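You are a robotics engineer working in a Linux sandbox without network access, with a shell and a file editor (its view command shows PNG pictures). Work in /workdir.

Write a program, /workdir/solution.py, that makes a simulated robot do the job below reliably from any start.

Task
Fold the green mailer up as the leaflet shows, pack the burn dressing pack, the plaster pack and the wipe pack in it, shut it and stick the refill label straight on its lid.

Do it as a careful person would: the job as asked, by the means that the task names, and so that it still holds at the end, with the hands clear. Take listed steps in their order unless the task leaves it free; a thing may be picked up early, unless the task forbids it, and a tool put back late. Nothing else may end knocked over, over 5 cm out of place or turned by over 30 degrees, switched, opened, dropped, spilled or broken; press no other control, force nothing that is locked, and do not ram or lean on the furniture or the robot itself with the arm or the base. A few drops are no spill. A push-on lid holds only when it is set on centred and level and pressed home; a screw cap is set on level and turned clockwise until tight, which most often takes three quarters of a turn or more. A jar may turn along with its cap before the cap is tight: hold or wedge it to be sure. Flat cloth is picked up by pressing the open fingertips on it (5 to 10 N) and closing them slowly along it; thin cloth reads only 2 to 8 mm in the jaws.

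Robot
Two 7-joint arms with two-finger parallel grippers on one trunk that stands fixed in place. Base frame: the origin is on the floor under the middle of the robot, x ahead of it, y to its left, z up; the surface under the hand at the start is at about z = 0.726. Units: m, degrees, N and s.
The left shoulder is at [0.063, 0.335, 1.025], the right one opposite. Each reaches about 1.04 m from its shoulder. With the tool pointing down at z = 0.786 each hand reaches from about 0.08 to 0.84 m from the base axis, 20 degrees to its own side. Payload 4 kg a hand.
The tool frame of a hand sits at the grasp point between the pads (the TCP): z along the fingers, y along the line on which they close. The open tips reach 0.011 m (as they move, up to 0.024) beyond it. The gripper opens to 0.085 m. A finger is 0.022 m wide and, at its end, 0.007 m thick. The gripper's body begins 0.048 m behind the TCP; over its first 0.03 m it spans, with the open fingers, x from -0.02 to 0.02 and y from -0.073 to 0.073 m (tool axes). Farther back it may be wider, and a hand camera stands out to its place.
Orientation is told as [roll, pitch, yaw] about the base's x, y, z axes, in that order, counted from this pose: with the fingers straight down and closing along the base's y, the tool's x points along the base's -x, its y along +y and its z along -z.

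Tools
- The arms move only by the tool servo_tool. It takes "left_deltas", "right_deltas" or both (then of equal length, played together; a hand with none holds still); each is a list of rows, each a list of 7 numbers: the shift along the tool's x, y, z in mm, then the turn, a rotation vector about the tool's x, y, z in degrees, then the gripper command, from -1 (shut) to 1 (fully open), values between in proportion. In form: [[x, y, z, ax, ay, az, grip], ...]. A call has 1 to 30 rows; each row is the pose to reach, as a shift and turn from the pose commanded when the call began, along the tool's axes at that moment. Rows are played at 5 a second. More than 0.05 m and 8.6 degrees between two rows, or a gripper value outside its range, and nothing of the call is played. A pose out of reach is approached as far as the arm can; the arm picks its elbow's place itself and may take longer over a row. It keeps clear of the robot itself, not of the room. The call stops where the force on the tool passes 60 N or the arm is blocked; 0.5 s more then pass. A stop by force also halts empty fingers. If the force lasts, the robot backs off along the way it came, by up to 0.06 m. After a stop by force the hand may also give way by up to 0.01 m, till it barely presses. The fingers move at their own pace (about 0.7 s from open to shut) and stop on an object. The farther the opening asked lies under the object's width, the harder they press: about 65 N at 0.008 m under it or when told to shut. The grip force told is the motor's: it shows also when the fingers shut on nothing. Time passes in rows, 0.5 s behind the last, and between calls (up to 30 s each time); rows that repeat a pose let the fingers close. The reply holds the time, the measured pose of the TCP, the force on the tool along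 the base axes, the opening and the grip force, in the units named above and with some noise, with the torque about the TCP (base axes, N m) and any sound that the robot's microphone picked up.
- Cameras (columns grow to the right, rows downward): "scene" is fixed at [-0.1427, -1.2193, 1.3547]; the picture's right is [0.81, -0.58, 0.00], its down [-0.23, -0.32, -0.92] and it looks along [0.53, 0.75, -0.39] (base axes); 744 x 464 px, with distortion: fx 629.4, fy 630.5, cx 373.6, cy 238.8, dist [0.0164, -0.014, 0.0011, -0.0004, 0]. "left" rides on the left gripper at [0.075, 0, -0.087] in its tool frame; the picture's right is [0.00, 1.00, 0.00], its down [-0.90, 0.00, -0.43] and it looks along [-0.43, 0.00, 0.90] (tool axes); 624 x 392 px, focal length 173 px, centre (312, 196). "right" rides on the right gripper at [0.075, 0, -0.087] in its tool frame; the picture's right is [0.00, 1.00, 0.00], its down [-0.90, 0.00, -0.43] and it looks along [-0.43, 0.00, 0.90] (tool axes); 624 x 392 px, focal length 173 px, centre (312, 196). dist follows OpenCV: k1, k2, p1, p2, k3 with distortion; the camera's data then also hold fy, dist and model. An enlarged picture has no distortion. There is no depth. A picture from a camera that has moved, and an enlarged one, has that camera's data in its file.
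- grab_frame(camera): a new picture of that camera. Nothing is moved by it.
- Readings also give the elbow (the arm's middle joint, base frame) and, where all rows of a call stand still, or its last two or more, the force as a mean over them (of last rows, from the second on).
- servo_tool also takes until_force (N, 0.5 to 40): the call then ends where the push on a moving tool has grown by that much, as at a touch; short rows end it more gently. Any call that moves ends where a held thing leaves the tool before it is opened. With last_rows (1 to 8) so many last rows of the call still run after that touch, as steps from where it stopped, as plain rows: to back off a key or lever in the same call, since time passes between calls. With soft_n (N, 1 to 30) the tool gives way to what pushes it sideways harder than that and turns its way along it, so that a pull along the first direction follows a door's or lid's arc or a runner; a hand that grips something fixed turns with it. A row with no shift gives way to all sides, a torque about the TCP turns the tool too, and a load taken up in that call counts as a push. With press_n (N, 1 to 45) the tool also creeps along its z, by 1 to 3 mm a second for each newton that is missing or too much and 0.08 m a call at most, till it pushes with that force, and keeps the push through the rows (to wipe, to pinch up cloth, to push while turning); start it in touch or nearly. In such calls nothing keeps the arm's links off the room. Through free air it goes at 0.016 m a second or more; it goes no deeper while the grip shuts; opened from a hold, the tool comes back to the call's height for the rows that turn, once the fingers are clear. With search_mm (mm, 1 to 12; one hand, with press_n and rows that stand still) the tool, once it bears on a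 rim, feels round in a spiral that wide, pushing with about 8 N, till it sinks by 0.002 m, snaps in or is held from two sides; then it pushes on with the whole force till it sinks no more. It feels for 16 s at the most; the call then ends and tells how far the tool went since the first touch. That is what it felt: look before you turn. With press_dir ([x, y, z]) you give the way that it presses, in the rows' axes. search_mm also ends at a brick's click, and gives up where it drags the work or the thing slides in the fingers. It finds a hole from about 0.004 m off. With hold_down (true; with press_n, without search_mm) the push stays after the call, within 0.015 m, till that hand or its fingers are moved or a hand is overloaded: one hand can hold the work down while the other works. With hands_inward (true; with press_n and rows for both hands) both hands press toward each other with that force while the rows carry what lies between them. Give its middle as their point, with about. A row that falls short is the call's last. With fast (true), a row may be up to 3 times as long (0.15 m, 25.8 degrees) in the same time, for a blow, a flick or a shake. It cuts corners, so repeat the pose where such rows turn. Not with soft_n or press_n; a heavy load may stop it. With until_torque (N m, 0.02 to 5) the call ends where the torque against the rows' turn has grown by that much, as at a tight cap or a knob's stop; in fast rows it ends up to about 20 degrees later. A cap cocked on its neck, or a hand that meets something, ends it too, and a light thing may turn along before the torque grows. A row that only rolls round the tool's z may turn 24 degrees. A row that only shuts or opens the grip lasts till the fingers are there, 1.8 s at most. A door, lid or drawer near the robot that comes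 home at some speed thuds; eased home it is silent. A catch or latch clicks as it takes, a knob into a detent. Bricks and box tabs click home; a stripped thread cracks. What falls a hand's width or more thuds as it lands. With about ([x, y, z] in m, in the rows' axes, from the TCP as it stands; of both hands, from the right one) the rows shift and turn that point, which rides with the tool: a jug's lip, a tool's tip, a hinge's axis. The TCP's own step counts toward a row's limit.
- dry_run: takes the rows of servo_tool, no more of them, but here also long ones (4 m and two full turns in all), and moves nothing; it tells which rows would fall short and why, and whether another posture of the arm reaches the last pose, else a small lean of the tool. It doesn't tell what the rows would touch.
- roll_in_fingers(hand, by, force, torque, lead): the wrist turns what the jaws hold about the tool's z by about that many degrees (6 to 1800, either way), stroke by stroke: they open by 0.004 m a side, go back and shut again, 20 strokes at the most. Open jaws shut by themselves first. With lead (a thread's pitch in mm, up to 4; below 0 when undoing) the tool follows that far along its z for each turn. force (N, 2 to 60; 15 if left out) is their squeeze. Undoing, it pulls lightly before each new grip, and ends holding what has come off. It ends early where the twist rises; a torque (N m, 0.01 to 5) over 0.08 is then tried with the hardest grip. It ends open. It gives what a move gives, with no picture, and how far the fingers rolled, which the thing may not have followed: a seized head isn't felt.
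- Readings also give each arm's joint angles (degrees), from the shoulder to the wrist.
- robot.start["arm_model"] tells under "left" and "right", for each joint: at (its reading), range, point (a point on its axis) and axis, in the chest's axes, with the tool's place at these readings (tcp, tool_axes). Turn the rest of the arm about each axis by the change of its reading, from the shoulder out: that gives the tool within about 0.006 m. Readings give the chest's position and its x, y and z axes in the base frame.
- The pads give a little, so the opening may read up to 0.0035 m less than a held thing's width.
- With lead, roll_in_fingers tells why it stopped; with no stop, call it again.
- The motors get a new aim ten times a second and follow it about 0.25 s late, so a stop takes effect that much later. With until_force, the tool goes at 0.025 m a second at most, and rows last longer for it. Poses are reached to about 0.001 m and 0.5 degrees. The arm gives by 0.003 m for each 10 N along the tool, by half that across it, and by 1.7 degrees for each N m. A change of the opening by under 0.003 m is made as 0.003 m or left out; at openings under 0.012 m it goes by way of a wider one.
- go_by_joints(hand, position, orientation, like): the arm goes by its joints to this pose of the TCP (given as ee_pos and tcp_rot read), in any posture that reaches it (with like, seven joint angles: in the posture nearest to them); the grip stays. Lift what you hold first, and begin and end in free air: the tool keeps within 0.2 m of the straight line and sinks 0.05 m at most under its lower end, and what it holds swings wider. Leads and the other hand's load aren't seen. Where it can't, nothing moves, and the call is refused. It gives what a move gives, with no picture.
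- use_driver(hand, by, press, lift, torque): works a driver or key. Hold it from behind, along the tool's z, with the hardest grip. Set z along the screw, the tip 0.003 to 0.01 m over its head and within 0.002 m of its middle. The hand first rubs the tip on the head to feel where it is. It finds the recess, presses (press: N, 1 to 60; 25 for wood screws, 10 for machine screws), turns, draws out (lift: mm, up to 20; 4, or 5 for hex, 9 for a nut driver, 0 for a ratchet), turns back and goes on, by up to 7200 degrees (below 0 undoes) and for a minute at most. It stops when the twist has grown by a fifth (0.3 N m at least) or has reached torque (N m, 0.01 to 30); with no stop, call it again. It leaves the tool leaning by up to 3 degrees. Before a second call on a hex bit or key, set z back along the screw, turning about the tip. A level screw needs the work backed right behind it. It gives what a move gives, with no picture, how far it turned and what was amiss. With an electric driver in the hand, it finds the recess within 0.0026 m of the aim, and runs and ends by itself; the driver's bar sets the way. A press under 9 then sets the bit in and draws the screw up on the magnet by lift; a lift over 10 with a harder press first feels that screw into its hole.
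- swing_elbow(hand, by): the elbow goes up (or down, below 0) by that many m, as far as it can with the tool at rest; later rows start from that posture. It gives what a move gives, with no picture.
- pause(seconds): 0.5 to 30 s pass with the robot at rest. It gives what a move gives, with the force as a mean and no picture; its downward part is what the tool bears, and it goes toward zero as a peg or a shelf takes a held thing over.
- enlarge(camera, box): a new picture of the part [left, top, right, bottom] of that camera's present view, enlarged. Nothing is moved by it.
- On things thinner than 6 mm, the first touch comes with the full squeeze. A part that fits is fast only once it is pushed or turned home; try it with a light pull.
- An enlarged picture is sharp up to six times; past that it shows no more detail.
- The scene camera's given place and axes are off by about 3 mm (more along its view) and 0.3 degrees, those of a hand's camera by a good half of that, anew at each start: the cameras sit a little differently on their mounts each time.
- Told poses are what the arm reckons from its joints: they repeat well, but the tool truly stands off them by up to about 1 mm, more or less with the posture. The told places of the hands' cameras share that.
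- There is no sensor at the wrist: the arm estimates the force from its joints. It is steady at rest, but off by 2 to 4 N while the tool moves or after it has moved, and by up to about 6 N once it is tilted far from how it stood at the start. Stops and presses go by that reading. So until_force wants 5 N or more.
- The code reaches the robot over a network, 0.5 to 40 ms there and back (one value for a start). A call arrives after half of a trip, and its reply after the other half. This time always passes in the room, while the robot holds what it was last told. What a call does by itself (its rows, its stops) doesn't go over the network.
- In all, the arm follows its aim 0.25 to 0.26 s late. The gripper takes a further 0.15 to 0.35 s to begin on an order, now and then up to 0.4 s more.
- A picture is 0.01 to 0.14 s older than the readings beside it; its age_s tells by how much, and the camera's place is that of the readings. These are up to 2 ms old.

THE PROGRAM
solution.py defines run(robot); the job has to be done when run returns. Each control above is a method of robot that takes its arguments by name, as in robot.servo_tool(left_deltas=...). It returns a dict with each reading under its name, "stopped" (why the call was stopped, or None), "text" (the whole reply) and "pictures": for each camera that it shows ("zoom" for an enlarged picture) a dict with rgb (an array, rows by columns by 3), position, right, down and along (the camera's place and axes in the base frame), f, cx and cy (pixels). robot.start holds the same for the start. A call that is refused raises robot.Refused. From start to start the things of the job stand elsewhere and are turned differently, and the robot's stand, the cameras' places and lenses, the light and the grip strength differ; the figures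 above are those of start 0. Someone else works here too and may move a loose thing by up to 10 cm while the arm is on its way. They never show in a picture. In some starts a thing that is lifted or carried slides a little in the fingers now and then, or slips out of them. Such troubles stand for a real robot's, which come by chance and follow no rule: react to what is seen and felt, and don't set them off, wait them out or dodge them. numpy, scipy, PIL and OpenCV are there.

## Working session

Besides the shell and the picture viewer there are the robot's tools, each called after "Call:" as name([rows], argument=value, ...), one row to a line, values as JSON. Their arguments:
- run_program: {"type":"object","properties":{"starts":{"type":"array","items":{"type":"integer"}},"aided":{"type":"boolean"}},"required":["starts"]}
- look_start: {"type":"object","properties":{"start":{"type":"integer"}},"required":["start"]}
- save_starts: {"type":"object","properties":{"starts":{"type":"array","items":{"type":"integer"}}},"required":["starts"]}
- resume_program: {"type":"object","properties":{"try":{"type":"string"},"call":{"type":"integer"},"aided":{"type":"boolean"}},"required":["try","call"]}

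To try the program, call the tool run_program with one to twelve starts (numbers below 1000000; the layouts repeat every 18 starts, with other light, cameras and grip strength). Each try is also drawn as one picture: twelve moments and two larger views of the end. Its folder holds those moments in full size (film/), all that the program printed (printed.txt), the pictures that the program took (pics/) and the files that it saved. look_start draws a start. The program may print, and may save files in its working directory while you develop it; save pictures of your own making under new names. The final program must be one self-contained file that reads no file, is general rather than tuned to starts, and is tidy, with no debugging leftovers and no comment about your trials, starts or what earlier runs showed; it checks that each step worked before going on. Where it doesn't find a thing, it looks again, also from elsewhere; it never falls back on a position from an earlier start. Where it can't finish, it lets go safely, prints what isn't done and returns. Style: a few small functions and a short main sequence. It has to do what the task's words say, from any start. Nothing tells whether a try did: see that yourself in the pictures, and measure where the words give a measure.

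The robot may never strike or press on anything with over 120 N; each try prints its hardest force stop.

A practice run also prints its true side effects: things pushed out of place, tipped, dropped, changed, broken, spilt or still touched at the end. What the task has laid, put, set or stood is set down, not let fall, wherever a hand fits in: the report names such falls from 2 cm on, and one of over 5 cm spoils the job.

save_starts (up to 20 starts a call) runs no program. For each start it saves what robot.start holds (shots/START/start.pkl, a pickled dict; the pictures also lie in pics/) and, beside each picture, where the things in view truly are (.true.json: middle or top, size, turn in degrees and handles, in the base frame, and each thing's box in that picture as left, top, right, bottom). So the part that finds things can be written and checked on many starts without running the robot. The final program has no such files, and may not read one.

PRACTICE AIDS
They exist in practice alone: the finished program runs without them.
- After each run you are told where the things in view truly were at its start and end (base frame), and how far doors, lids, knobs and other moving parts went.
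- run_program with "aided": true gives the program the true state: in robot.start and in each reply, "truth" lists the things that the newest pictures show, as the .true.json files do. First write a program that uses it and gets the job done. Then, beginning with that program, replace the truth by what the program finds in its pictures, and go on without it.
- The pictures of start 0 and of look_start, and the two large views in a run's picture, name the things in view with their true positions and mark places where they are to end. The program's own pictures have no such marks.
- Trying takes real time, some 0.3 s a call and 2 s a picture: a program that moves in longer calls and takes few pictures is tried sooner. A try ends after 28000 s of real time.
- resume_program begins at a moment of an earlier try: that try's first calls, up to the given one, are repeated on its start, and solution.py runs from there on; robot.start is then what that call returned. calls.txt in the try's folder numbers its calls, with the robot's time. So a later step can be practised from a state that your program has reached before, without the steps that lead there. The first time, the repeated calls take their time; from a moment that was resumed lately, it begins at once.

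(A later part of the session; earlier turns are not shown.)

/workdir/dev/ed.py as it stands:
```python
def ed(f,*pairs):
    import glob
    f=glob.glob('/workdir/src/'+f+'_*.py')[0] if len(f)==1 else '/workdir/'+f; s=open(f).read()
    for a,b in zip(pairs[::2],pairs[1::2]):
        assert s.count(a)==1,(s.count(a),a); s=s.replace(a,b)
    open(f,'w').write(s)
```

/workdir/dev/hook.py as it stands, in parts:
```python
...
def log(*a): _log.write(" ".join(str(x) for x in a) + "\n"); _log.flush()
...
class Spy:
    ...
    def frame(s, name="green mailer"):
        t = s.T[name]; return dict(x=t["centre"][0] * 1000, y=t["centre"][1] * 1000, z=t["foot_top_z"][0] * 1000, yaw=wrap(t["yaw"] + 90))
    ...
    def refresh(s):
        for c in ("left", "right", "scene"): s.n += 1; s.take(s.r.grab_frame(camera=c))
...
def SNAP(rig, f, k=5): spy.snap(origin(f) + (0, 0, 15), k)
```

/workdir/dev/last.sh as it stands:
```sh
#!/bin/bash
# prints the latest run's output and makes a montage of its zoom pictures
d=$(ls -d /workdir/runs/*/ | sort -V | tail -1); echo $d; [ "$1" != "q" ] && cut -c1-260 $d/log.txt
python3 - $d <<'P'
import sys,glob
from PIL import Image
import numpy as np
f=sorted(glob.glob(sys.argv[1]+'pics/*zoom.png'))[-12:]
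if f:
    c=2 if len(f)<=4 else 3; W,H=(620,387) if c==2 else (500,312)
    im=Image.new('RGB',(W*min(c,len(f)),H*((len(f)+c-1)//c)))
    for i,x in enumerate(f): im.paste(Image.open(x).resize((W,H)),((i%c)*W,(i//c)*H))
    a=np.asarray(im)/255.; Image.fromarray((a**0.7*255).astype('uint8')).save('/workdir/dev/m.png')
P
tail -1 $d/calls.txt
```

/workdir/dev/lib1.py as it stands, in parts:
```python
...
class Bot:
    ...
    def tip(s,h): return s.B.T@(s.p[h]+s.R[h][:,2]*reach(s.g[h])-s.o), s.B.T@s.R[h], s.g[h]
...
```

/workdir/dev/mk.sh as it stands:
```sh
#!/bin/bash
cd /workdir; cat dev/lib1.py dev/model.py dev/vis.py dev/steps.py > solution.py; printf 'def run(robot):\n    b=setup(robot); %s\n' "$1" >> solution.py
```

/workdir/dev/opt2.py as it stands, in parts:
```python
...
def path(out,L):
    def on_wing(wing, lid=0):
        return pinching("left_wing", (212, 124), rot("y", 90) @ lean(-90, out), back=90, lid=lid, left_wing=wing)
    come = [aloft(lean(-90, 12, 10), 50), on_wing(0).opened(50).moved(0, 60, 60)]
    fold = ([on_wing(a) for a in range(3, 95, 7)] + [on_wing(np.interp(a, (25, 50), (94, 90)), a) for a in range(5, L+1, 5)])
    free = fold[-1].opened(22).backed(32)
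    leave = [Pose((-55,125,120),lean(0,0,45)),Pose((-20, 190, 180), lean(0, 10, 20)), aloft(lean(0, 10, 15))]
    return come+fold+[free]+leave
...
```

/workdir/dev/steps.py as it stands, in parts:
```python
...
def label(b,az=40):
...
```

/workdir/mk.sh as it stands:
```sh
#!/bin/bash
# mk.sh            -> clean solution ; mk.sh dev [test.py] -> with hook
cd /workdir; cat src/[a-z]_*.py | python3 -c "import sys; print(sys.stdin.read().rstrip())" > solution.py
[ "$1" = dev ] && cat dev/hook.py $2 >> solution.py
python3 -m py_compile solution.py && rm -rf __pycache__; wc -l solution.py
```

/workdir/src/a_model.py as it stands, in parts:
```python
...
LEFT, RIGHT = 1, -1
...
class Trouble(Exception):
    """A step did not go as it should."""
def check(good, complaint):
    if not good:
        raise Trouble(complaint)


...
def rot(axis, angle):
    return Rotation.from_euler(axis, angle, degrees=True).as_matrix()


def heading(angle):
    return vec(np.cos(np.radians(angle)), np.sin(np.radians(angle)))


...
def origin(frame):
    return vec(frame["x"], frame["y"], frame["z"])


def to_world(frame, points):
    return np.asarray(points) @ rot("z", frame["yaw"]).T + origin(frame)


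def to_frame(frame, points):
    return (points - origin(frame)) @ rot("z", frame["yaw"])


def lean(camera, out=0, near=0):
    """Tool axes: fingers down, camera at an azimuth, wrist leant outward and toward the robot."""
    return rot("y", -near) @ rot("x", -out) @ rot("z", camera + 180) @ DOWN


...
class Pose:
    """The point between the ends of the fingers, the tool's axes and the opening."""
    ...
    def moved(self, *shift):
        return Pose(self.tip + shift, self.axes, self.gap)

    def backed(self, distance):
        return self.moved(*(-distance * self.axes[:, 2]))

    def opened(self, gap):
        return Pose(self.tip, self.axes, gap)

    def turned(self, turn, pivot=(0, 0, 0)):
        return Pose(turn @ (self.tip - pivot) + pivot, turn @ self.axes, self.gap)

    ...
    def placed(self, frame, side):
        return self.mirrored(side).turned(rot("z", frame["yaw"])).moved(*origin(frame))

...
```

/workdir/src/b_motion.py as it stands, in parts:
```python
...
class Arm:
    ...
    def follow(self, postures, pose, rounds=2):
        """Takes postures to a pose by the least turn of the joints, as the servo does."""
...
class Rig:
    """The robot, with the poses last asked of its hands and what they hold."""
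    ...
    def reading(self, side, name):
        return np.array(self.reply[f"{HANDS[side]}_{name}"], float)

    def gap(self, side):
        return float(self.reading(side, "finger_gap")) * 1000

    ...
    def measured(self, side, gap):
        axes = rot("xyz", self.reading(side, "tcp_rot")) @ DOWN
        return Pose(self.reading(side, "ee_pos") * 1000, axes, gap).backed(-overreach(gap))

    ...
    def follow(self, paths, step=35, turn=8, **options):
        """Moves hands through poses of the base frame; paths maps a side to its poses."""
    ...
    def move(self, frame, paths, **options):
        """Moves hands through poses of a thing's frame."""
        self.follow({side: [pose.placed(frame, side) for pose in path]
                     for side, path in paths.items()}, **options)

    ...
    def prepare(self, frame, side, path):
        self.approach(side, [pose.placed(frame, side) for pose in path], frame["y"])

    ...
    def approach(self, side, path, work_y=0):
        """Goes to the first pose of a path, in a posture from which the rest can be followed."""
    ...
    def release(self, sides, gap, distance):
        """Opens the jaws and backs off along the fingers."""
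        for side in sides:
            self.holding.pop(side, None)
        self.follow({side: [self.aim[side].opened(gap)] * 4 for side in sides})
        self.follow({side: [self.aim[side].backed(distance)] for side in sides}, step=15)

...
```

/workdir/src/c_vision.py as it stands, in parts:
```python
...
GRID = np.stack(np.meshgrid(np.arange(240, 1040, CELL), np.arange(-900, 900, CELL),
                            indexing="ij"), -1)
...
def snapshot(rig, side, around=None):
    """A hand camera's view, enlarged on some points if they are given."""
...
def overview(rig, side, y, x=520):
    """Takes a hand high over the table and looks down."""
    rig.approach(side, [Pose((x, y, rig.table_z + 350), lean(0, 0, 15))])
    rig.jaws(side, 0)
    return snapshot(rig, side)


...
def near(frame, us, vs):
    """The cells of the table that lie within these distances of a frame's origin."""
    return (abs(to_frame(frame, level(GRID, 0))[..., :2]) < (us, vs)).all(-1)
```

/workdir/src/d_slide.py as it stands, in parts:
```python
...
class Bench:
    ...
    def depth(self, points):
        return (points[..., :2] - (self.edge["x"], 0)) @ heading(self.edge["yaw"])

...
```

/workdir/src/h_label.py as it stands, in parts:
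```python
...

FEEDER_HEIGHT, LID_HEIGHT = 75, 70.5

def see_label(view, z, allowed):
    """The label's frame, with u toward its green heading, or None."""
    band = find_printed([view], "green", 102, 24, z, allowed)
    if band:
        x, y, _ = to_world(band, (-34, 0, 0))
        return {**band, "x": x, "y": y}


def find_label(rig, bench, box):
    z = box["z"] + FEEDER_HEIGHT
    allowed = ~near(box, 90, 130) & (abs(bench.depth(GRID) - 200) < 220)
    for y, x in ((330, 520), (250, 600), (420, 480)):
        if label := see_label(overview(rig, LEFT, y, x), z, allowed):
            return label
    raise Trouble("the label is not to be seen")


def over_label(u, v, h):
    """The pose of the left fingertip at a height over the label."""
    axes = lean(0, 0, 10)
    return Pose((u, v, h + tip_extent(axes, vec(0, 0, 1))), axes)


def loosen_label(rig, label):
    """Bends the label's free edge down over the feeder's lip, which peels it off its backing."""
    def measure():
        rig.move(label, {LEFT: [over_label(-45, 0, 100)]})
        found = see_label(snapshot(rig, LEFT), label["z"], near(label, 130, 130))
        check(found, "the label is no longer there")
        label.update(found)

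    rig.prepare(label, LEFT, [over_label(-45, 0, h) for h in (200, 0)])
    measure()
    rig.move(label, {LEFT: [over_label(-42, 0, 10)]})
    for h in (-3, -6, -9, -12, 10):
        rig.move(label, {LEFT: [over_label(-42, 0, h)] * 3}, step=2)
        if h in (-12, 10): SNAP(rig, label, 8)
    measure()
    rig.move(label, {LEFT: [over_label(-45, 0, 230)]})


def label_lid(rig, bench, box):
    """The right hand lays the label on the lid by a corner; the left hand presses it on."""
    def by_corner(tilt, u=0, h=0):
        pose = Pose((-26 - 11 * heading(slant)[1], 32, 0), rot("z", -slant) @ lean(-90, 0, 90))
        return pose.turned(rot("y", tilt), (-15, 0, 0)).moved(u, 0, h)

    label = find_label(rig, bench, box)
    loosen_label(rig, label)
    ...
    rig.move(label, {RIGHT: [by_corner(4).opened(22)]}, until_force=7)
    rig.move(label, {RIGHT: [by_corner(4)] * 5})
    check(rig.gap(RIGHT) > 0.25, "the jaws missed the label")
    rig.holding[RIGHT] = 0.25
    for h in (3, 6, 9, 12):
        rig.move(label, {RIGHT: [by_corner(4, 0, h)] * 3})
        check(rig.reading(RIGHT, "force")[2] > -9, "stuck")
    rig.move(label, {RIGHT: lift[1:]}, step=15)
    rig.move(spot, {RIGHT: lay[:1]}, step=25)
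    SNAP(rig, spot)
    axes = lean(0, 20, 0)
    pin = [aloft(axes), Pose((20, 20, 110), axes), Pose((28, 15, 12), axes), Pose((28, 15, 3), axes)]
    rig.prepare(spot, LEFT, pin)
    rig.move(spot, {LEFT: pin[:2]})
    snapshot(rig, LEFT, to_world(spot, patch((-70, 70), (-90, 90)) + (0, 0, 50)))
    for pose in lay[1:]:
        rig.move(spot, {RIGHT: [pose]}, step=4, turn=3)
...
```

Call:
run_program(starts=[3], aided=true)

```text
start 3: the program ran to its end; ended at 62 s after 79 calls; force stops 0; side effects: refill label is still touched; refill front is still touched; refill right front ear is still touched; picture: runs/055_start3/film.png
truly, at the start (base frame, m): green mailer middle [0.562, -0.014, 0.733], turned -120.0 degrees; burn dressing pack middle [0.502, -0.464, 0.743], turned -5.0 degrees; green mailer inside top [0.565, -0.016, 0.734], turned -120.0 degrees; plaster pack middle [0.494, -0.547, 0.743], turned -7.0 degrees; wipe pack middle [0.509, -0.379, 0.743], turned -3.0 degrees; refill label middle [0.587, 0.291, 0.806], turned -61.0 degrees; refill tray middle [0.502, -0.464, 0.738], turned -5.0 degrees; green mailer front wall middle [0.479, 0.033, 0.733], turned to 0.0 degrees (shut 90.0, open 0.0); green mailer right inner wall middle [0.458, -0.195, 0.733], turned to 0.0 degrees (shut 90.0, open 0.0); green mailer left front ear middle [0.541, 0.139, 0.733], turned to -0.0 degrees (shut 90.0, open 0.0); green mailer right wall top middle [0.477, -0.162, 0.733], turned to 0.0 degrees (shut 90.0, open 0.0); green mailer right back ear middle [0.583, -0.168, 0.733], turned to 0.0 degrees (shut 90.0, open 0.0); green mailer right front ear middle [0.419, -0.073, 0.733], turned to -0.0 degrees (shut 90.0, open 0.0); green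 mailer right lid wing middle [0.671, -0.207, 0.733], turned to 0.0 degrees (shut 90.0, open 0.0); green mailer right outer wall middle [0.495, -0.13, 0.733], turned to 0.0 degrees (shut 90.0, open 0.0); green mailer left outer wall middle [0.628, 0.101, 0.733], turned to 0.0 degrees (shut 90.0, open 0.0)
truly, at the end (base frame, m): green mailer middle [0.564, -0.012, 0.733], turned -120.0 degrees; burn dressing pack middle [0.502, -0.464, 0.743], turned -5.0 degrees; green mailer inside top [0.567, -0.014, 0.735], turned -120.0 degrees; plaster pack middle [0.494, -0.547, 0.743], turned -7.0 degrees; wipe pack middle [0.509, -0.379, 0.743], turned -3.0 degrees; refill label middle [0.588, 0.291, 0.811], turned -61.0 degrees; label feeder middle [0.62, 0.309, 0.769], turned -61.0 degrees; green mailer left front ear middle [0.543, 0.142, 0.733], turned to 0.0 degrees (shut 90.0, open 0.0); green mailer left inner wall middle [0.668, 0.168, 0.733], turned to 0.0 degrees (shut 90.0, open 0.0); green mailer left wall top middle [0.649, 0.136, 0.733], turned to 0.0 degrees (shut 90.0, open 0.0); green mailer left outer wall middle [0.63, 0.103, 0.733], turned to -0.0 degrees (shut 90.0, open 0.0); green mailer front wall middle [0.481, 0.036, 0.733], turned to 0.0 degrees (shut 90.0, open 0.0); green mailer left back ear middle [0.707, 0.047, 0.733], turned to 0.0 degrees (shut 90.0, open 0.0); green mailer back wall middle [0.647, -0.06, 0.733], turned to -0.0 degrees (shut 90.0, open 0.0); green mailer left lid wing middle [0.786, -0.01, 0.733], turned to 0.0 degrees (shut 90.0, open 0.0); green mailer right front ear middle [0.42, -0.07, 0.733], turned to 0.0 degrees (shut 90.0, open 0.0)
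truly, parts that move: green mailer front wall turns from 90 (shut) to 0 (open) degrees: 0 at the start, 0 to 0 on the way, 0 at the end; green mailer right inner wall turns from 90 (shut) to 0 (open) degrees: 0 at the start, 0 to 0 on the way, 0 at the end; green mailer left front ear turns from 90 (shut) to 0 (open) degrees: -0 at the start, -0 to -0 on the way, 0 at the end; green mailer right wall top turns from 90 (shut) to 0 (open) degrees: 0 at the start, 0 to 0 on the way, 0 at the end; green mailer right back ear turns from 90 (shut) to 0 (open) degrees: 0 at the start, 0 to 0 on the way, 0 at the end; green mailer right front ear turns from 90 (shut) to 0 (open) degrees: -0 at the start, -0 to 0.1 on the way, 0 at the end; green mailer right lid wing turns from 90 (shut) to 0 (open) degrees: 0 at the start, 0 to 0 on the way, 0 at the end; green mailer right outer wall turns from 90 (shut) to 0 (open) degrees: 0 at the start, 0 to 0 on the way, 0 at the end
EXC <run_path>.Trouble: a move stopped: stopped in row 8 (right hand): the arm was blocked (hand on something outside); the commanded pose is now the measured one
```

```bash
cd /workdir && dev/last.sh | cut -c1-200 | sed 's/box.[-0-9,]*.//; s/run.test://'
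```

```text
/workdir/runs/055_start3/
4 prepare/approach:353 t10 L[-154,238,276]F[-2,1,-2]g85.2/0 q[4,21,-11,87,12,66,-47]  
5 1323 t12 L[-152,240,86]F[-1,-1,0]g0.0/51  
6 1325 t14 L[-152,241,75]F[-3,2,7]g0.0/54  
     [-41.2  -0.2   0.4] [0.1 0.  0.2] [ 0.1  -0.14 -0.1 ] [0.805, 0.807]
10 1325 t16 L[-152,241,74]F[-8,2,18]g0.0/54  
     [-41.5  -0.   -0.3] [0.1 0.  0.1] [ 0.11 -0.08 -0.1 ] [0.804, 0.807]
14 1325 t17 L[-152,241,74]F[-9,2,24]g0.0/54  
     [-41.4  -0.   -0.5] [ 0.1 -0.   0.1] [ 0.11 -0.02 -0.11] [0.804, 0.807]
18 1325 t19 L[-152,241,74]F[-12,2,31]g0.0/53   label[587,291,805,-61,0] feeder[620,309,769,-61,0]
     [-41.3  -0.1  -0.8] [ 0.1 -0.2  0.1] [ 0.12  0.03 -0.12] [0.804, 0.807]
22 1325 t20 L[-152,241,73]F[-13,4,38]g0.0/53  
     [-41.3  -0.3  -1.2] [ 0.2 -0.3  0.2] [ 0.17  0.06 -0.13] [0.803, 0.807]
26 1325 t21 L[-152,241,73]F[-15,3,43]g0.0/53  
     [-41.3  -0.3  -1.3] [ 0.1 -0.4  0.2] [ 0.16  0.1  -0.09] [0.803, 0.807]
30 1325 t26 L[-153,240,87]F[-2,-1,-1]g0.0/51   label[587,291,806,-61,0]
     [-42.3   0.1  12.3] [-0.  -0.   0.1] [ 0.26 -0.33 -0.1 ] [0.805, 0.807]
34 1326 t28 L[-154,238,307]F[-2,-2,-1]g0.0/52  
35 prepare/approach:353 t35 R[-146,189,296]F[4,-1,-2]g85.2/0 q[29,45,-14,111,-152,60,-95]  
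36 1333 t37 R[-136,207,76]F[4,0,0]g22.3/0  
37 1334 t39 R[-120,232,76]F[4,0,-1]g22.3/0  
38 1335 t41 R[-120,233,78]F[2,-1,2]g0.5/56   label[587,291,807,-61,0]
39 1337 t43 R[-120,233,76]F[2,-2,2]g0.5/57   label[587,291,806,-61,0]
     [-32.3 -31.7   2. ] [ 0.1 -0.2  0. ] [ 0.29 -0.28  0.57] [0.805, 0.807]
43 1338 t44 R[-120,233,79]F[5,1,-8]g0.5/56   label[587,291,808,-61,0]
     [-32.4 -31.6   4.2] [-0.6  0.4 -0.1] [ 0.01 -0.1   0.42] [0.805, 0.81]
47 1337 t46 R[-120,233,76]F[1,-2,2]g0.5/56   label[587,291,806,-61,0]
     [-32.3 -31.8   1.6] [0.2 0.1 0. ] [ 0.24 -0.37  0.43] [0.805, 0.807]
51 1338 t48 R[-120,232,79]F[3,2,-7]g0.5/56   label[587,291,808,-61,0]
     [-32.5 -31.7   4.2] [-0.5  0.5 -0.1] [-0.03 -0.18  0.19] [0.805, 0.81]
55 1337 t49 R[-120,232,76]F[2,-1,-1]g0.5/56   label[587,291,806,-61,0]
     [-32.4 -31.9   1.6] [-0.1 -0.1  0.1] [ 0.2  -0.21  0.74] [0.805, 0.807]
59 1338 t51 R[-121,233,79]F[2,3,-6]g0.5/56   label[587,291,808,-61,0]
     [-32.5 -31.6   4.2] [-0.6  0.4 -0. ] [-0.04 -0.17  0.22] [0.805, 0.81]
63 1337 t53 R[-120,232,76]F[2,-2,1]g0.5/56   label[587,291,806,-61,0]
     [-32.5 -31.9   1.2] [-0.2  0.1  0.1] [-0.13 -0.03  0.64] [0.804, 0.808]
67 1338 t56 R[-120,232,79]F[3,2,-6]g0.5/56   label[587,291,808,-61,0]
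     [-32.5 -31.8   4.4] [-0.6  0.4 -0. ] [-0.12 -0.06  0.2 ] [0.805, 0.81]
71 1337 t58 R[-119,232,81]F[3,-1,0]g0.5/56   label[589,292,810,-61,6] >> the right wrist leant on something, up to 25 N
     [-30.5 -31.7   6.5] [ 0.3 -0.5  0.1] [ 0.01 -0.27  0.5 ] [0.806, 0.814]
75 1338 t60 R[-119,231,78]F[6,4,-4]g0.5/56   label[588,292,808,-61,0] >> the right wrist leant on something, up to 24 N
     [-31.2 -31.8   3.7] [-0.6  0.6  0. ] [ 0.07 -0.2   0.2 ] [0.806, 0.81]
79 1337 t62 R[-120,230,82]F[3,-1,0]g0.5/56   label[588,291,811,-61,6] >> the right wrist leant on something, up to 34 N stopped in row 8 (right hand): the arm was blocked (h
Traceback (most recent call last):
  File "solution.py", line 1313, in run
    try: (globals().get("test") or _run)(spy)
         ~~~~~~~~~~~~~~~~~~~~~~~~~~~~~~~^^^^^
  File "solution.py", line 1337, in test
    rig.move(label, {RIGHT: [by_corner(a)] * 3}, turn=2); info(RIGHT)
    ~~~~~~~~^^^^^^^^^^^^^^^^^^^^^^^^^^^^^^^^^^^^^^^^^^^^
  File "solution.py", line 322, in move
    self.follow({side: [pose.placed(frame, side) for pose in path]
    ~~~~~~~~~~~^^^^^^^^^^^^^^^^^^^^^^^^^^^^^^^^^^^^^^^^^^^^^^^^^^^
  File "solution.py", line 317, in follow
    done = self.play({side: rows[side][:30] for side in rows}, **options)
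  File "solution.py", line 305, in play
    check(not stopped, f"a move stopped: {stopped}")
    ~~~~~^^^^^^^^^^^^^^^^^^^^^^^^^^^^^^^^^^^^^^^^^^^
  File "solution.py", line 29, in check
    raise Trouble(complaint)
<run_path>.Trouble: a move stopped: stopped in row 8 (right hand): the arm was blocked (hand on something outside); the commanded pose is now the measured one

79 61.9 s servo_tool
```

View /workdir/dev/m.png

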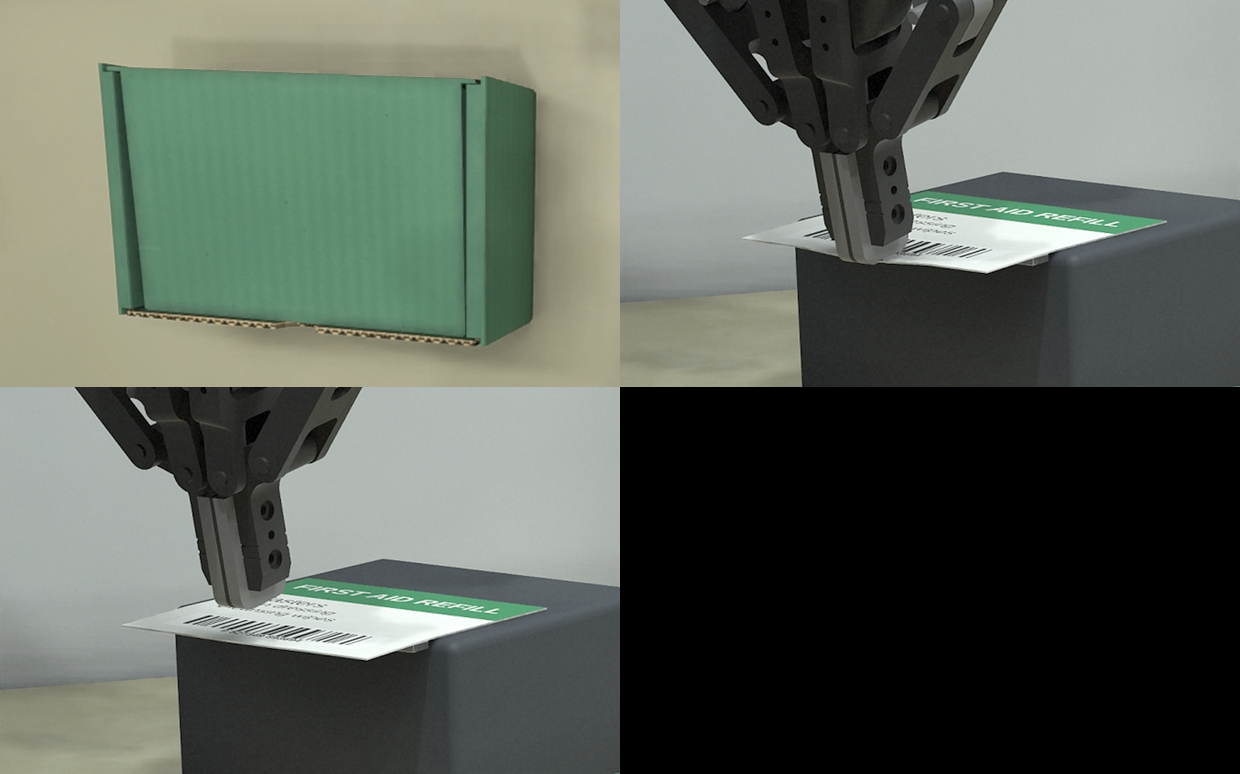

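```bash
cd /workdir
cat > dev/x3.py <<'E'

def test(robot):
    rig = Rig(robot); spy.refresh(); box = spy.frame(); label = spy.frame("refill label"); label["z"] = box["z"] + 74.5
    rig.table_z = box["z"]
    def info(side, tag):
        m = rig.measured(side, 0); log("    ", tag, to_frame(label, m.tip).round(1), (rig.reading(side,"force") @ rot("z", label["yaw"])).round(0), (rig.reading(side,"ft_torque") @ rot("z", label["yaw"])).round(2), spy.T["refill label"]["foot_top_z"], spy.T["refill label"]["tilt"], "label feeder" in spy.live and spy.T["label feeder"]["tilt"])
    rig.prepare(label, LEFT, [over_label(40, 60, h) for h in (240, 200)]); spy.refresh()
    def by_corner(tilt, u=0, h=0, tw=0):
        pose = Pose((-26 - 11 * heading(slant)[1], 32, 0), rot("z", -slant) @ lean(-90, 0, 90))
        return pose.turned(rot("y", tilt), (-15 if tilt > 0 else -22, 0, 0)).turned(rot("x", tw), (0, -51 * np.sign(tw), 0)).moved(u, 0, h)
    def go(*a, **k):
        rig.move(label, {RIGHT: [by_corner(*a)] * 3}, turn=2, step=3); info(RIGHT, a)
    slant = 45
    come = [by_corner(4, -50, 220), by_corner(4, -40, 40).opened(22), by_corner(4, -30).opened(22)]
    rig.prepare(label, RIGHT, come + [by_corner(-10), by_corner(15, 0, 70)])
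    rig.move(label, {RIGHT: come})
    rig.move(label, {RIGHT: [by_corner(4).opened(22)]}, until_force=7)
    rig.move(label, {RIGHT: [by_corner(4)] * 5})
    for a, tw in ((0, 0), (-2, 0), (-4, 0), (-6, 0), (0, 4), (0, 8), (-4, 4), (-8, 4), (-12, 8)):
        go(a, 0, 0, tw); go(a, 0, 8, tw); go(0, 0, -3)
    go(-6); go(-6, 0, 8)
    for h, u in ((12, 1), (18, 3), (24, 6), (30, 9), (36, 12), (42, 15), (50, 18), (60, 18)):
        go(-6, u, h)
        if h in (24, 36, 50): SNAP(rig, label, 6)
E
./mk.sh dev dev/x3.py
```

```text
1339 solution.py
```

Call:
run_program(starts=[3], aided=true)

```text
start 3: the program ran to its end; ended at 83 s after 51 calls; force stops 0; side effects: refill label is still touched; picture: runs/056_start3/film.png
truly, at the start (base frame, m): green mailer middle [0.562, -0.014, 0.733], turned -120.0 degrees; burn dressing pack middle [0.502, -0.464, 0.743], turned -5.0 degrees; green mailer inside top [0.565, -0.016, 0.734], turned -120.0 degrees; plaster pack middle [0.494, -0.547, 0.743], turned -7.0 degrees; wipe pack middle [0.509, -0.379, 0.743], turned -3.0 degrees; refill label middle [0.587, 0.291, 0.806], turned -61.0 degrees; refill tray middle [0.502, -0.464, 0.738], turned -5.0 degrees; green mailer front wall middle [0.479, 0.033, 0.733], turned to 0.0 degrees (shut 90.0, open 0.0); green mailer right inner wall middle [0.458, -0.195, 0.733], turned to 0.0 degrees (shut 90.0, open 0.0); green mailer left front ear middle [0.541, 0.139, 0.733], turned to -0.0 degrees (shut 90.0, open 0.0); green mailer right wall top middle [0.477, -0.162, 0.733], turned to 0.0 degrees (shut 90.0, open 0.0); green mailer right back ear middle [0.583, -0.168, 0.733], turned to 0.0 degrees (shut 90.0, open 0.0); green mailer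 right front ear middle [0.419, -0.073, 0.733], turned to -0.0 degrees (shut 90.0, open 0.0); green mailer right lid wing middle [0.671, -0.207, 0.733], turned to 0.0 degrees (shut 90.0, open 0.0); green mailer right outer wall middle [0.495, -0.13, 0.733], turned to 0.0 degrees (shut 90.0, open 0.0); green mailer left outer wall middle [0.628, 0.101, 0.733], turned to 0.0 degrees (shut 90.0, open 0.0)
truly, at the end (base frame, m): green mailer middle [0.562, -0.014, 0.733], turned -120.0 degrees; burn dressing pack middle [0.502, -0.464, 0.743], turned -5.0 degrees; green mailer inside top [0.565, -0.016, 0.734], turned -120.0 degrees; plaster pack middle [0.494, -0.547, 0.743], turned -7.0 degrees; wipe pack middle [0.509, -0.379, 0.743], turned -3.0 degrees; refill label middle [0.6, 0.298, 0.853], turned -58.0 degrees; label feeder middle [0.619, 0.309, 0.769], turned -61.0 degrees; green mailer left front ear middle [0.541, 0.139, 0.733], turned to -0.0 degrees (shut 90.0, open 0.0); green mailer left inner wall middle [0.665, 0.166, 0.733], turned to 0.0 degrees (shut 90.0, open 0.0); green mailer left wall top middle [0.647, 0.134, 0.733], turned to 0.0 degrees (shut 90.0, open 0.0); green mailer left outer wall middle [0.628, 0.101, 0.733], turned to 0.0 degrees (shut 90.0, open 0.0); green mailer left back ear middle [0.705, 0.045, 0.733], turned to 0.0 degrees (shut 90.0, open 0.0); green mailer front wall middle [0.479, 0.033, 0.733], turned to 0.0 degrees (shut 90.0, open 0.0); green mailer back wall middle [0.645, -0.062, 0.733], turned to -0.0 degrees (shut 90.0, open 0.0); green mailer left lid wing middle [0.783, -0.011, 0.733], turned to 0.0 degrees (shut 90.0, open 0.0); green mailer right front ear middle [0.419, -0.073, 0.733], turned to -0.0 degrees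 (shut 90.0, open 0.0)
truly, parts that move: green mailer front wall turns from 90 (shut) to 0 (open) degrees: 0 at the start, 0 to 0 on the way, 0 at the end; green mailer right inner wall turns from 90 (shut) to 0 (open) degrees: 0 at the start, 0 to 0 on the way, 0 at the end; green mailer left front ear turns from 90 (shut) to 0 (open) degrees: -0 at the start, -0 to -0 on the way, -0 at the end; green mailer right wall top turns from 90 (shut) to 0 (open) degrees: 0 at the start, 0 to 0 on the way, 0 at the end; green mailer right back ear turns from 90 (shut) to 0 (open) degrees: 0 at the start, 0 to 0 on the way, 0 at the end; green mailer right front ear turns from 90 (shut) to 0 (open) degrees: -0 at the start, -0 to -0 on the way, -0 at the end; green mailer right lid wing turns from 90 (shut) to 0 (open) degrees: 0 at the start, 0 to 0 on the way, 0 at the end; green mailer right outer wall turns from 90 (shut) to 0 (open) degrees: 0 at the start, 0 to 0 on the way, 0 at the end
```

```bash
cd /workdir && dev/last.sh | grep '^   \|>>' | cut -c1-200 | sed 's/box.[-0-9,]*.//; s/run.test://'
```

```text
     (0, 0, 0, 0) [-33.5 -32.2   2.1] [ 2. -3.  2.] [ 0.08 -0.48  0.75] [0.806, 0.807] 0 0
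     (0, 0, 8, 0) [-33.6 -31.9   3. ] [ 7. -0. -6.] [-0.01 -0.25  0.44] [0.806, 0.808] 0 0
     (0, 0, -3) [-33.5 -32.2   2.2] [-0. -3.  3.] [ 0.12 -0.63  0.47] [0.806, 0.807] 0 0
     (-2, 0, 0, 0) [-33.8 -32.3   1.4] [ 3. -3.  2.] [ 0.02 -0.46  0.78] [0.805, 0.807] 0 0
     (-2, 0, 8, 0) [-33.7 -32.    2.5] [ 7. -1. -8.] [-0.05 -0.23  0.64] [0.806, 0.808] 0 0
     (0, 0, -3) [-33.7 -32.    2.1] [ 1. -3.  3.] [ 0.08 -0.6   0.65] [0.806, 0.807] 0 0
     (-4, 0, 0, 0) [-33.5 -32.1   1.4] [ 2. -2.  2.] [-0.13 -0.33  0.68] [0.805, 0.807] 0 0
     (-4, 0, 8, 0) [-33.6 -32.1   1.7] [ 6. -1. -6.] [-0.23 -0.24  0.64] [0.805, 0.808] 0 0
     (0, 0, -3) [-33.6 -31.9   1.8] [ 0. -3.  4.] [ 0.06 -0.48  0.55] [0.806, 0.807] 0 0
     (-6, 0, 0, 0) [-33.6 -32.1   1. ] [ 3. -3.  3.] [ 0.01 -0.09  0.68] [0.804, 0.808] 0 0
     (-6, 0, 8, 0) [-33.6 -32.2   1.4] [ 7. -1. -5.] [-0.14  0.02  0.75] [0.805, 0.808] 0 0
     (0, 0, -3) [-33.4 -32.2   2.1] [ 1. -3.  3.] [ 0.15 -0.45  0.49] [0.806, 0.807] 0 0
     (0, 0, 0, 4) [-33.6 -32.2   6.6] [ 3. -2. -2.] [ 0.26 -0.54  0.44] [0.806, 0.812] 5 0
     (0, 0, 8, 4) [-33.7 -32.6  14.4] [ 3. -3. -0.] [ 0.14 -0.29  0.41] [0.806, 0.821] 9 0
     (0, 0, -3) [-33.7 -32.2   1.9] [ 1. -4.  5.] [ 0.08 -0.49  0.72] [0.806, 0.807] 0 0
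     (0, 0, 0, 8) [-33.9 -31.4  11.2] [ 3. -2. -1.] [ 0.06 -0.37  0.49] [0.806, 0.819] 11 0
     (0, 0, 8, 8) [-33.3 -31.2  19.1] [ 2. -1. -1.] [ 0.13 -0.4   0.14] [0.806, 0.827] 12 0
     (0, 0, -3) [-33.9 -31.5   1.9] [-2. -3.  5.] [-0.01 -0.51  0.58] [0.806, 0.807] 0 0
     (-4, 0, 0, 4) [-33.8 -31.1   6. ] [ 2. -2. -2.] [ 0.18 -0.54  0.58] [0.806, 0.813] 7 0
     (-4, 0, 8, 4) [-33.9 -32.   12.7] [ 3. -2. -2.] [ 0.19 -0.39  0.43] [0.806, 0.82] 9 0
     (0, 0, -3) [-34.2 -31.9   1.9] [-0. -4.  6.] [ 0.01 -0.5   0.71] [0.806, 0.807] 0 0
     (-8, 0, 0, 4) [-34.2 -31.7   4.7] [ 2. -2. -0.] [-0.02 -0.35  0.57] [0.806, 0.813] 6 0
     (-8, 0, 8, 4) [-33.6 -32.4  12.5] [ 3. -2. -1.] [ 0.01 -0.39  0.48] [0.806, 0.821] 9 0
     (0, 0, -3) [-33.7 -31.4   2.1] [-0. -5.  5.] [ 0.03 -0.46  0.89] [0.806, 0.807] 0 0
     (-12, 0, 0, 8) [-33.  -31.    9.1] [ 5. -2. -2.] [ 0.05 -0.51  0.41] [0.806, 0.82] 15 0
     (-12, 0, 8, 8) [-34.2 -31.5  17.1] [ 5. -3. -1.] [ 0.13 -0.61  0.61] [0.806, 0.828] 14 0
     (0, 0, -3) [-33.3 -31.9   1.8] [ 3. -3.  5.] [ 0.13 -0.6   0.71] [0.806, 0.807] 0 0
     (-6,) [-33.5 -31.8   1.2] [ 5. -1.  4.] [-0.17  0.14  0.72] [0.805, 0.807] 0 0
     (-6, 0, 8) [-33.3 -31.9   1.4] [ 5. -1. -4.] [-0.13  0.27  0.59] [0.805, 0.808] 0 0
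     (-6, 1, 12) [-33.1 -31.9  11. ] [ 3. -1. -1.] [ 0.1  -0.47  0.45] [0.806, 0.819] 8 0
     (-6, 3, 18) [-31.3 -32.1  17.1] [ 3. -3. -1.] [ 0.02 -0.39  0.64] [0.806, 0.827] 11 0
     (-6, 6, 24) [-28.1 -31.4  22.6] [ 4. -3. -2.] [ 0.07 -0.6   0.58] [0.806, 0.834] 14 0
     (-6, 9, 30) [-24.8 -31.4  29.1] [ 4. -2. -2.] [ 0.06 -0.55  0.46] [0.806, 0.842] 17 0
     (-6, 12, 36) [-21.6 -32.3  34.9] [ 4. -1. -2.] [ 0.1  -0.54  0.33] [0.81, 0.849] 19 0
     (-6, 15, 42) [-18.8 -31.7  41.4] [ 4. -3. -1.] [ 0.07 -0.6   0.62] [0.816, 0.855] 19 0
     (-6, 18, 50) [-15.7 -32.1  49.2] [ 2. -3. -1.] [ 0.07 -0.59  0.44] [0.823, 0.863] 19 0
     (-6, 18, 60) [-16.  -31.8  59.2] [ 3. -4. -1.] [-0.   -0.33  0.41] [0.834, 0.873] 19 0
```

```bash
cd /workdir
python3 - <<'E'
import sys,re; sys.path.insert(0,'dev')
from ed import ed
s=open('src/h_label.py').read()
a=s.index('def find_label'); b=s.index('    rig.move(spot, {RIGHT: lay[:1]}')
s=s[:a]+'''def find_label(rig, bench, box):
    z = box["z"] + FEEDER_HEIGHT
    allowed = ~near(box, 90, 130) & (abs(bench.depth(GRID) - 200) < 220)
    for y, x in ((330, 520), (250, 600), (420, 480)):
        label = see_label(overview(rig, LEFT, y, x), z, allowed)
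        if label:
            rig.follow({LEFT: [Pose(origin(label) + (-10, 0, 110), lean(0, 0, 15))]})
            label = see_label(snapshot(rig, LEFT), z, near(label, 70, 75))
            rig.follow({LEFT: [rig.aim[LEFT].moved(0, 0, 230)]})
        if label:
            return label
    raise Trouble("the label is not to be seen")


def label_lid(rig, bench, box):
    """The right hand lays the label on the lid by a corner; the left hand presses it on."""
    def by_corner(tilt, u=0, h=0, peel=0):
        pose = Pose((-26 - 11 * heading(slant)[1], 32, 0), rot("z", -slant) @ lean(-90, 0, 90))
        pose = pose.turned(rot("y", tilt), (-15, 0, 0)).turned(rot("x", peel), (0, -51, 0))
        return pose.moved(u, 0, h)

    label = find_label(rig, bench, box)
    slant = np.clip(58 - label["yaw"], 35, 75)
    spot = dict(zip("xyz", to_world(box, (0, -20, LID_HEIGHT))), yaw=box["yaw"])
    come = [by_corner(4, -50, 200).backed(60), by_corner(4, -40, 40).opened(22),
            by_corner(4, -30).opened(22)]
    lift = [by_corner(-2, 0, 1, 7), by_corner(0, 0, 15, 7), by_corner(15, -10, 70)]
    lay = [by_corner(*row) for row in ((15, 15, 70), (15, 15, 40), (22, 8, 30), (30, 3, 20),
                                       (37, 1, 10), (42, 0, 2))]
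    rig.approach(RIGHT, [pose.placed(label, RIGHT) for pose in come + [by_corner(4)] + lift]
                 + [pose.placed(spot, RIGHT) for pose in lay])
    rig.move(label, {RIGHT: come})
    rig.move(label, {RIGHT: [by_corner(2).opened(22)]}, until_force=7)
    rig.move(label, {RIGHT: [by_corner(2)] * 5})
    check(rig.gap(RIGHT) > 0.25, "the jaws missed the label")
    rig.holding[RIGHT] = 0.25
    rig.move(label, {RIGHT: lift[:1] * 3}, turn=2)
    check(rig.aim[RIGHT].tip[2] - rig.measured(RIGHT, 0).tip[2] < 5, "the label does not peel off")
    rig.move(label, {RIGHT: lift[1:]}, step=10)
'''+s[b:]
s=s.replace('FEEDER_HEIGHT, LID_HEIGHT = 75,','FEEDER_HEIGHT, LID_HEIGHT = 75.5,')
open('src/h_label.py','w').write(s)
E
./mk.sh dev dev/x_label.py
```

```text
1306 solution.py
```

Call:
resume_program(try="050_start3", call=344, aided=true)

```text
start 3: the program ran to its end; ended at 830 s after 47 calls; force stops 0; side effects: none; picture: runs/057_start3/film.png
truly, at the start (base frame, m): green mailer middle [0.562, -0.014, 0.733], turned -120.0 degrees; burn dressing pack middle [0.502, -0.464, 0.743], turned -5.0 degrees; green mailer inside top [0.565, -0.016, 0.734], turned -120.0 degrees; plaster pack middle [0.494, -0.547, 0.743], turned -7.0 degrees; wipe pack middle [0.509, -0.379, 0.743], turned -3.0 degrees; refill label middle [0.587, 0.291, 0.806], turned -61.0 degrees; refill tray middle [0.502, -0.464, 0.738], turned -5.0 degrees; green mailer front wall middle [0.479, 0.033, 0.733], turned to 0.0 degrees (shut 90.0, open 0.0); green mailer right inner wall middle [0.458, -0.195, 0.733], turned to 0.0 degrees (shut 90.0, open 0.0); green mailer left front ear middle [0.541, 0.139, 0.733], turned to -0.0 degrees (shut 90.0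, open 0.0); green mailer right wall top middle [0.477, -0.162, 0.733], turned to 0.0 degrees (shut 90.0, open 0.0); green mailer right back ear middle [0.583, -0.168, 0.733], turned to 0.0 degrees (shut 90.0, open 0.0); green mailer right front ear middle [0.419, -0.073, 0.733], turned to -0.0 degrees (shut 90.0, open 0.0); green mailer right lid wing middle [0.671, -0.207, 0.733], turned to 0.0 degrees (shut 90.0, open 0.0); green mailer right outer wall middle [0.495, -0.13, 0.733], turned to 0.0 degrees (shut 90.0, open 0.0); green mailer left outer wall middle [0.628, 0.101, 0.733], turned to 0.0 degrees (shut 90.0, open 0.0)
truly, at the end (base frame, m): refill label middle [0.638, -0.066, 0.801], turned -91.0 degrees; green mailer lid middle [0.639, -0.044, 0.8], turned to 91.5 degrees (shut 90.0, open 0.0); green mailer left wall top middle [0.639, 0.051, 0.803], turned to 81.4 degrees (shut 90.0, open 0.0); green mailer right wall top middle [0.638, -0.14, 0.803], turned to 80.7 degrees (shut 90.0, open 0.0); green mailer back wall middle [0.699, -0.045, 0.768], turned to 90.7 degrees (shut 90.0, open 0.0); green mailer left lid wing middle [0.64, 0.043, 0.774], turned to 88.3 degrees (shut 90.0, open 0.0); green mailer tuck flap middle [0.579, -0.044, 0.766], turned to 88.1 degrees (shut 90.0, open 0.0); green mailer front wall middle [0.576, -0.044, 0.767], turned to 89.4 degrees (shut 90.0, open 0.0); green mailer left inner wall middle [0.639, 0.048, 0.769], turned to 98.8 degrees (shut 90.0, open 0.0); green mailer right lid wing middle [0.639, -0.132, 0.774], turned to 89.1 degrees (shut 90.0, open 0.0); green mailer left back ear middle [0.672, 0.051, 0.766], turned to 89.6 degrees (shut 90.0, open 0.0); green mailer left outer wall middle [0.639, 0.054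, 0.768], turned to 89.7 degrees (shut 90.0, open 0.0); green mailer right inner wall middle [0.638, -0.136, 0.769], turned to 98.7 degrees (shut 90.0, open 0.0); green mailer right outer wall middle [0.638, -0.143, 0.768], turned to 89.7 degrees (shut 90.0, open 0.0); mailer leaflet middle [1.006, -0.136, 0.864], turned -97.0 degrees; label feeder middle [0.619, 0.309, 0.769], turned -61.0 degrees
truly, parts that move: green mailer front wall turns from 90 (shut) to 0 (open) degrees: 0 at the start, 0 to 89.4 on the way, 89.4 at the end; green mailer right inner wall turns from 90 (shut) to 0 (open) degrees: 0 at the start, 0 to 98.7 on the way, 98.7 at the end; green mailer left front ear turns from 90 (shut) to 0 (open) degrees: -0 at the start, -0 to 89.7 on the way, 89.7 at the end; green mailer right wall top turns from 90 (shut) to 0 (open) degrees: 0 at the start, 0 to 80.7 on the way, 80.7 at the end; green mailer right back ear turns from 90 (shut) to 0 (open) degrees: 0 at the start, 0 to 0 on the way, 0 at the end; green mailer right front ear turns from 90 (shut) to 0 (open) degrees: -0 at the start, -0 to 89.6 on the way, 89.6 at the end; green mailer right lid wing turns from 90 (shut) to 0 (open) degrees: 0 at the start, 0 to 89.2 on the way, 89.1 at the end; green mailer right outer wall turns from 90 (shut) to 0 (open) degrees: 0 at the start, 0 to 89.7 on the way, 89.7 at the end
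```

```bash
cd /workdir && dev/last.sh | cut -c1-200 | tail -n +5 | sed 's/box.638,-44,0,0.//'
```

```text
348 label_lid/find_label:1121 t782 L[578,290,917]F[-3,0,-1]g0.0/52 
350 label_lid/find_label:1123 t785 L[578,290,1146]F[0,-1,0]g0.0/51 
351 label_lid/approach:353 t792 R[507,168,1012]F[3,-1,-1]g0.0/45 q[3,52,-42,122,-150,58,-71] 
352 f/label_lid:1146 t795 R[550,233,807]F[3,0,-3]g22.3/0 
353 f/label_lid:1147 t796 R[576,248,807]F[3,-2,0]g22.3/0 
354 f/label_lid:1148 t798 R[576,247,808]F[1,-1,1]g0.5/56  label[587,291,807,-61,0]
355 f/label_lid:1151 t801 R[575,248,817]F[3,-2,-2]g0.5/56  label[586,291,813,-61,8]
356 f/label_lid:1153 t803 R[568,243,882]F[4,-1,0]g0.5/56  label[573,281,862,-56,33]
357 f/label_lid:1154 t806 R[621,-98,877]F[1,1,0]g0.5/56  label[645,-67,856,-85,34]
362 prepare/approach:353 t809 L[-19,209,382]F[-1,1,-2]g0.0/52 q[-6,40,-34,40,2,98,-19]  rfe=90 label[645,-66,856,-85,34]
363 f/label_lid:1159 t811 L[20,-2,181]F[-2,-1,0]g0.0/51   label[645,-66,857,-85,34]
366 f/label_lid:1162 t814 R[-17,-54,115]F[1,0,-2]g0.5/56   label[648,-66,829,-87,29]
368 f/label_lid:1162 t815 R[-23,-53,107]F[1,0,-1]g0.5/56   label[643,-65,823,-89,25]
370 f/label_lid:1162 t816 R[-27,-54,100]F[0,1,0]g0.5/56   label[640,-66,820,-90,18]
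372 f/label_lid:1162 t817 R[-29,-54,91]F[1,0,-2]g0.5/56   label[638,-65,817,-91,10]
374 f/label_lid:1162 t818 R[-28,-54,85]F[2,-1,-1]g0.5/56   label[638,-65,813,-91,4]
376 f/label_lid:1164 t819 L[29,-6,74]F[-2,-1,1]g0.0/51 box[637,-44,0,0]  label[637,-65,813,-91,1]
377 f/label_lid:1165 t821 L[29,-6,72]F[-6,3,13]g0.0/52  lid=92 label[638,-65,812,-91,6]
379 f/label_lid:1169 t823 R[-24,-54,89]F[1,0,0]g12.0/0   label[638,-64,813,-92,4]
381 f/label_lid:1172 t824 R[-28,-58,94]F[2,1,0]g12.0/0  
383 f/label_lid:1172 t825 R[-33,-63,98]F[1,2,-1]g12.0/0  
385 f/label_lid:1172 t826 R[-39,-67,102]F[1,1,0]g12.0/0   label[638,-66,802,-92,4]
387 f/label_lid:1172 t828 R[-51,-79,114]F[1,0,-1]g12.0/0  
389 f/label_lid:1174 t830 L[20,-1,181]F[-3,-1,2]g0.0/51 R[-51,-79,263]F[2,0,-1]g12.0/0   label[638,-66,801,-91,2]
391 829.9 s enlarge
```

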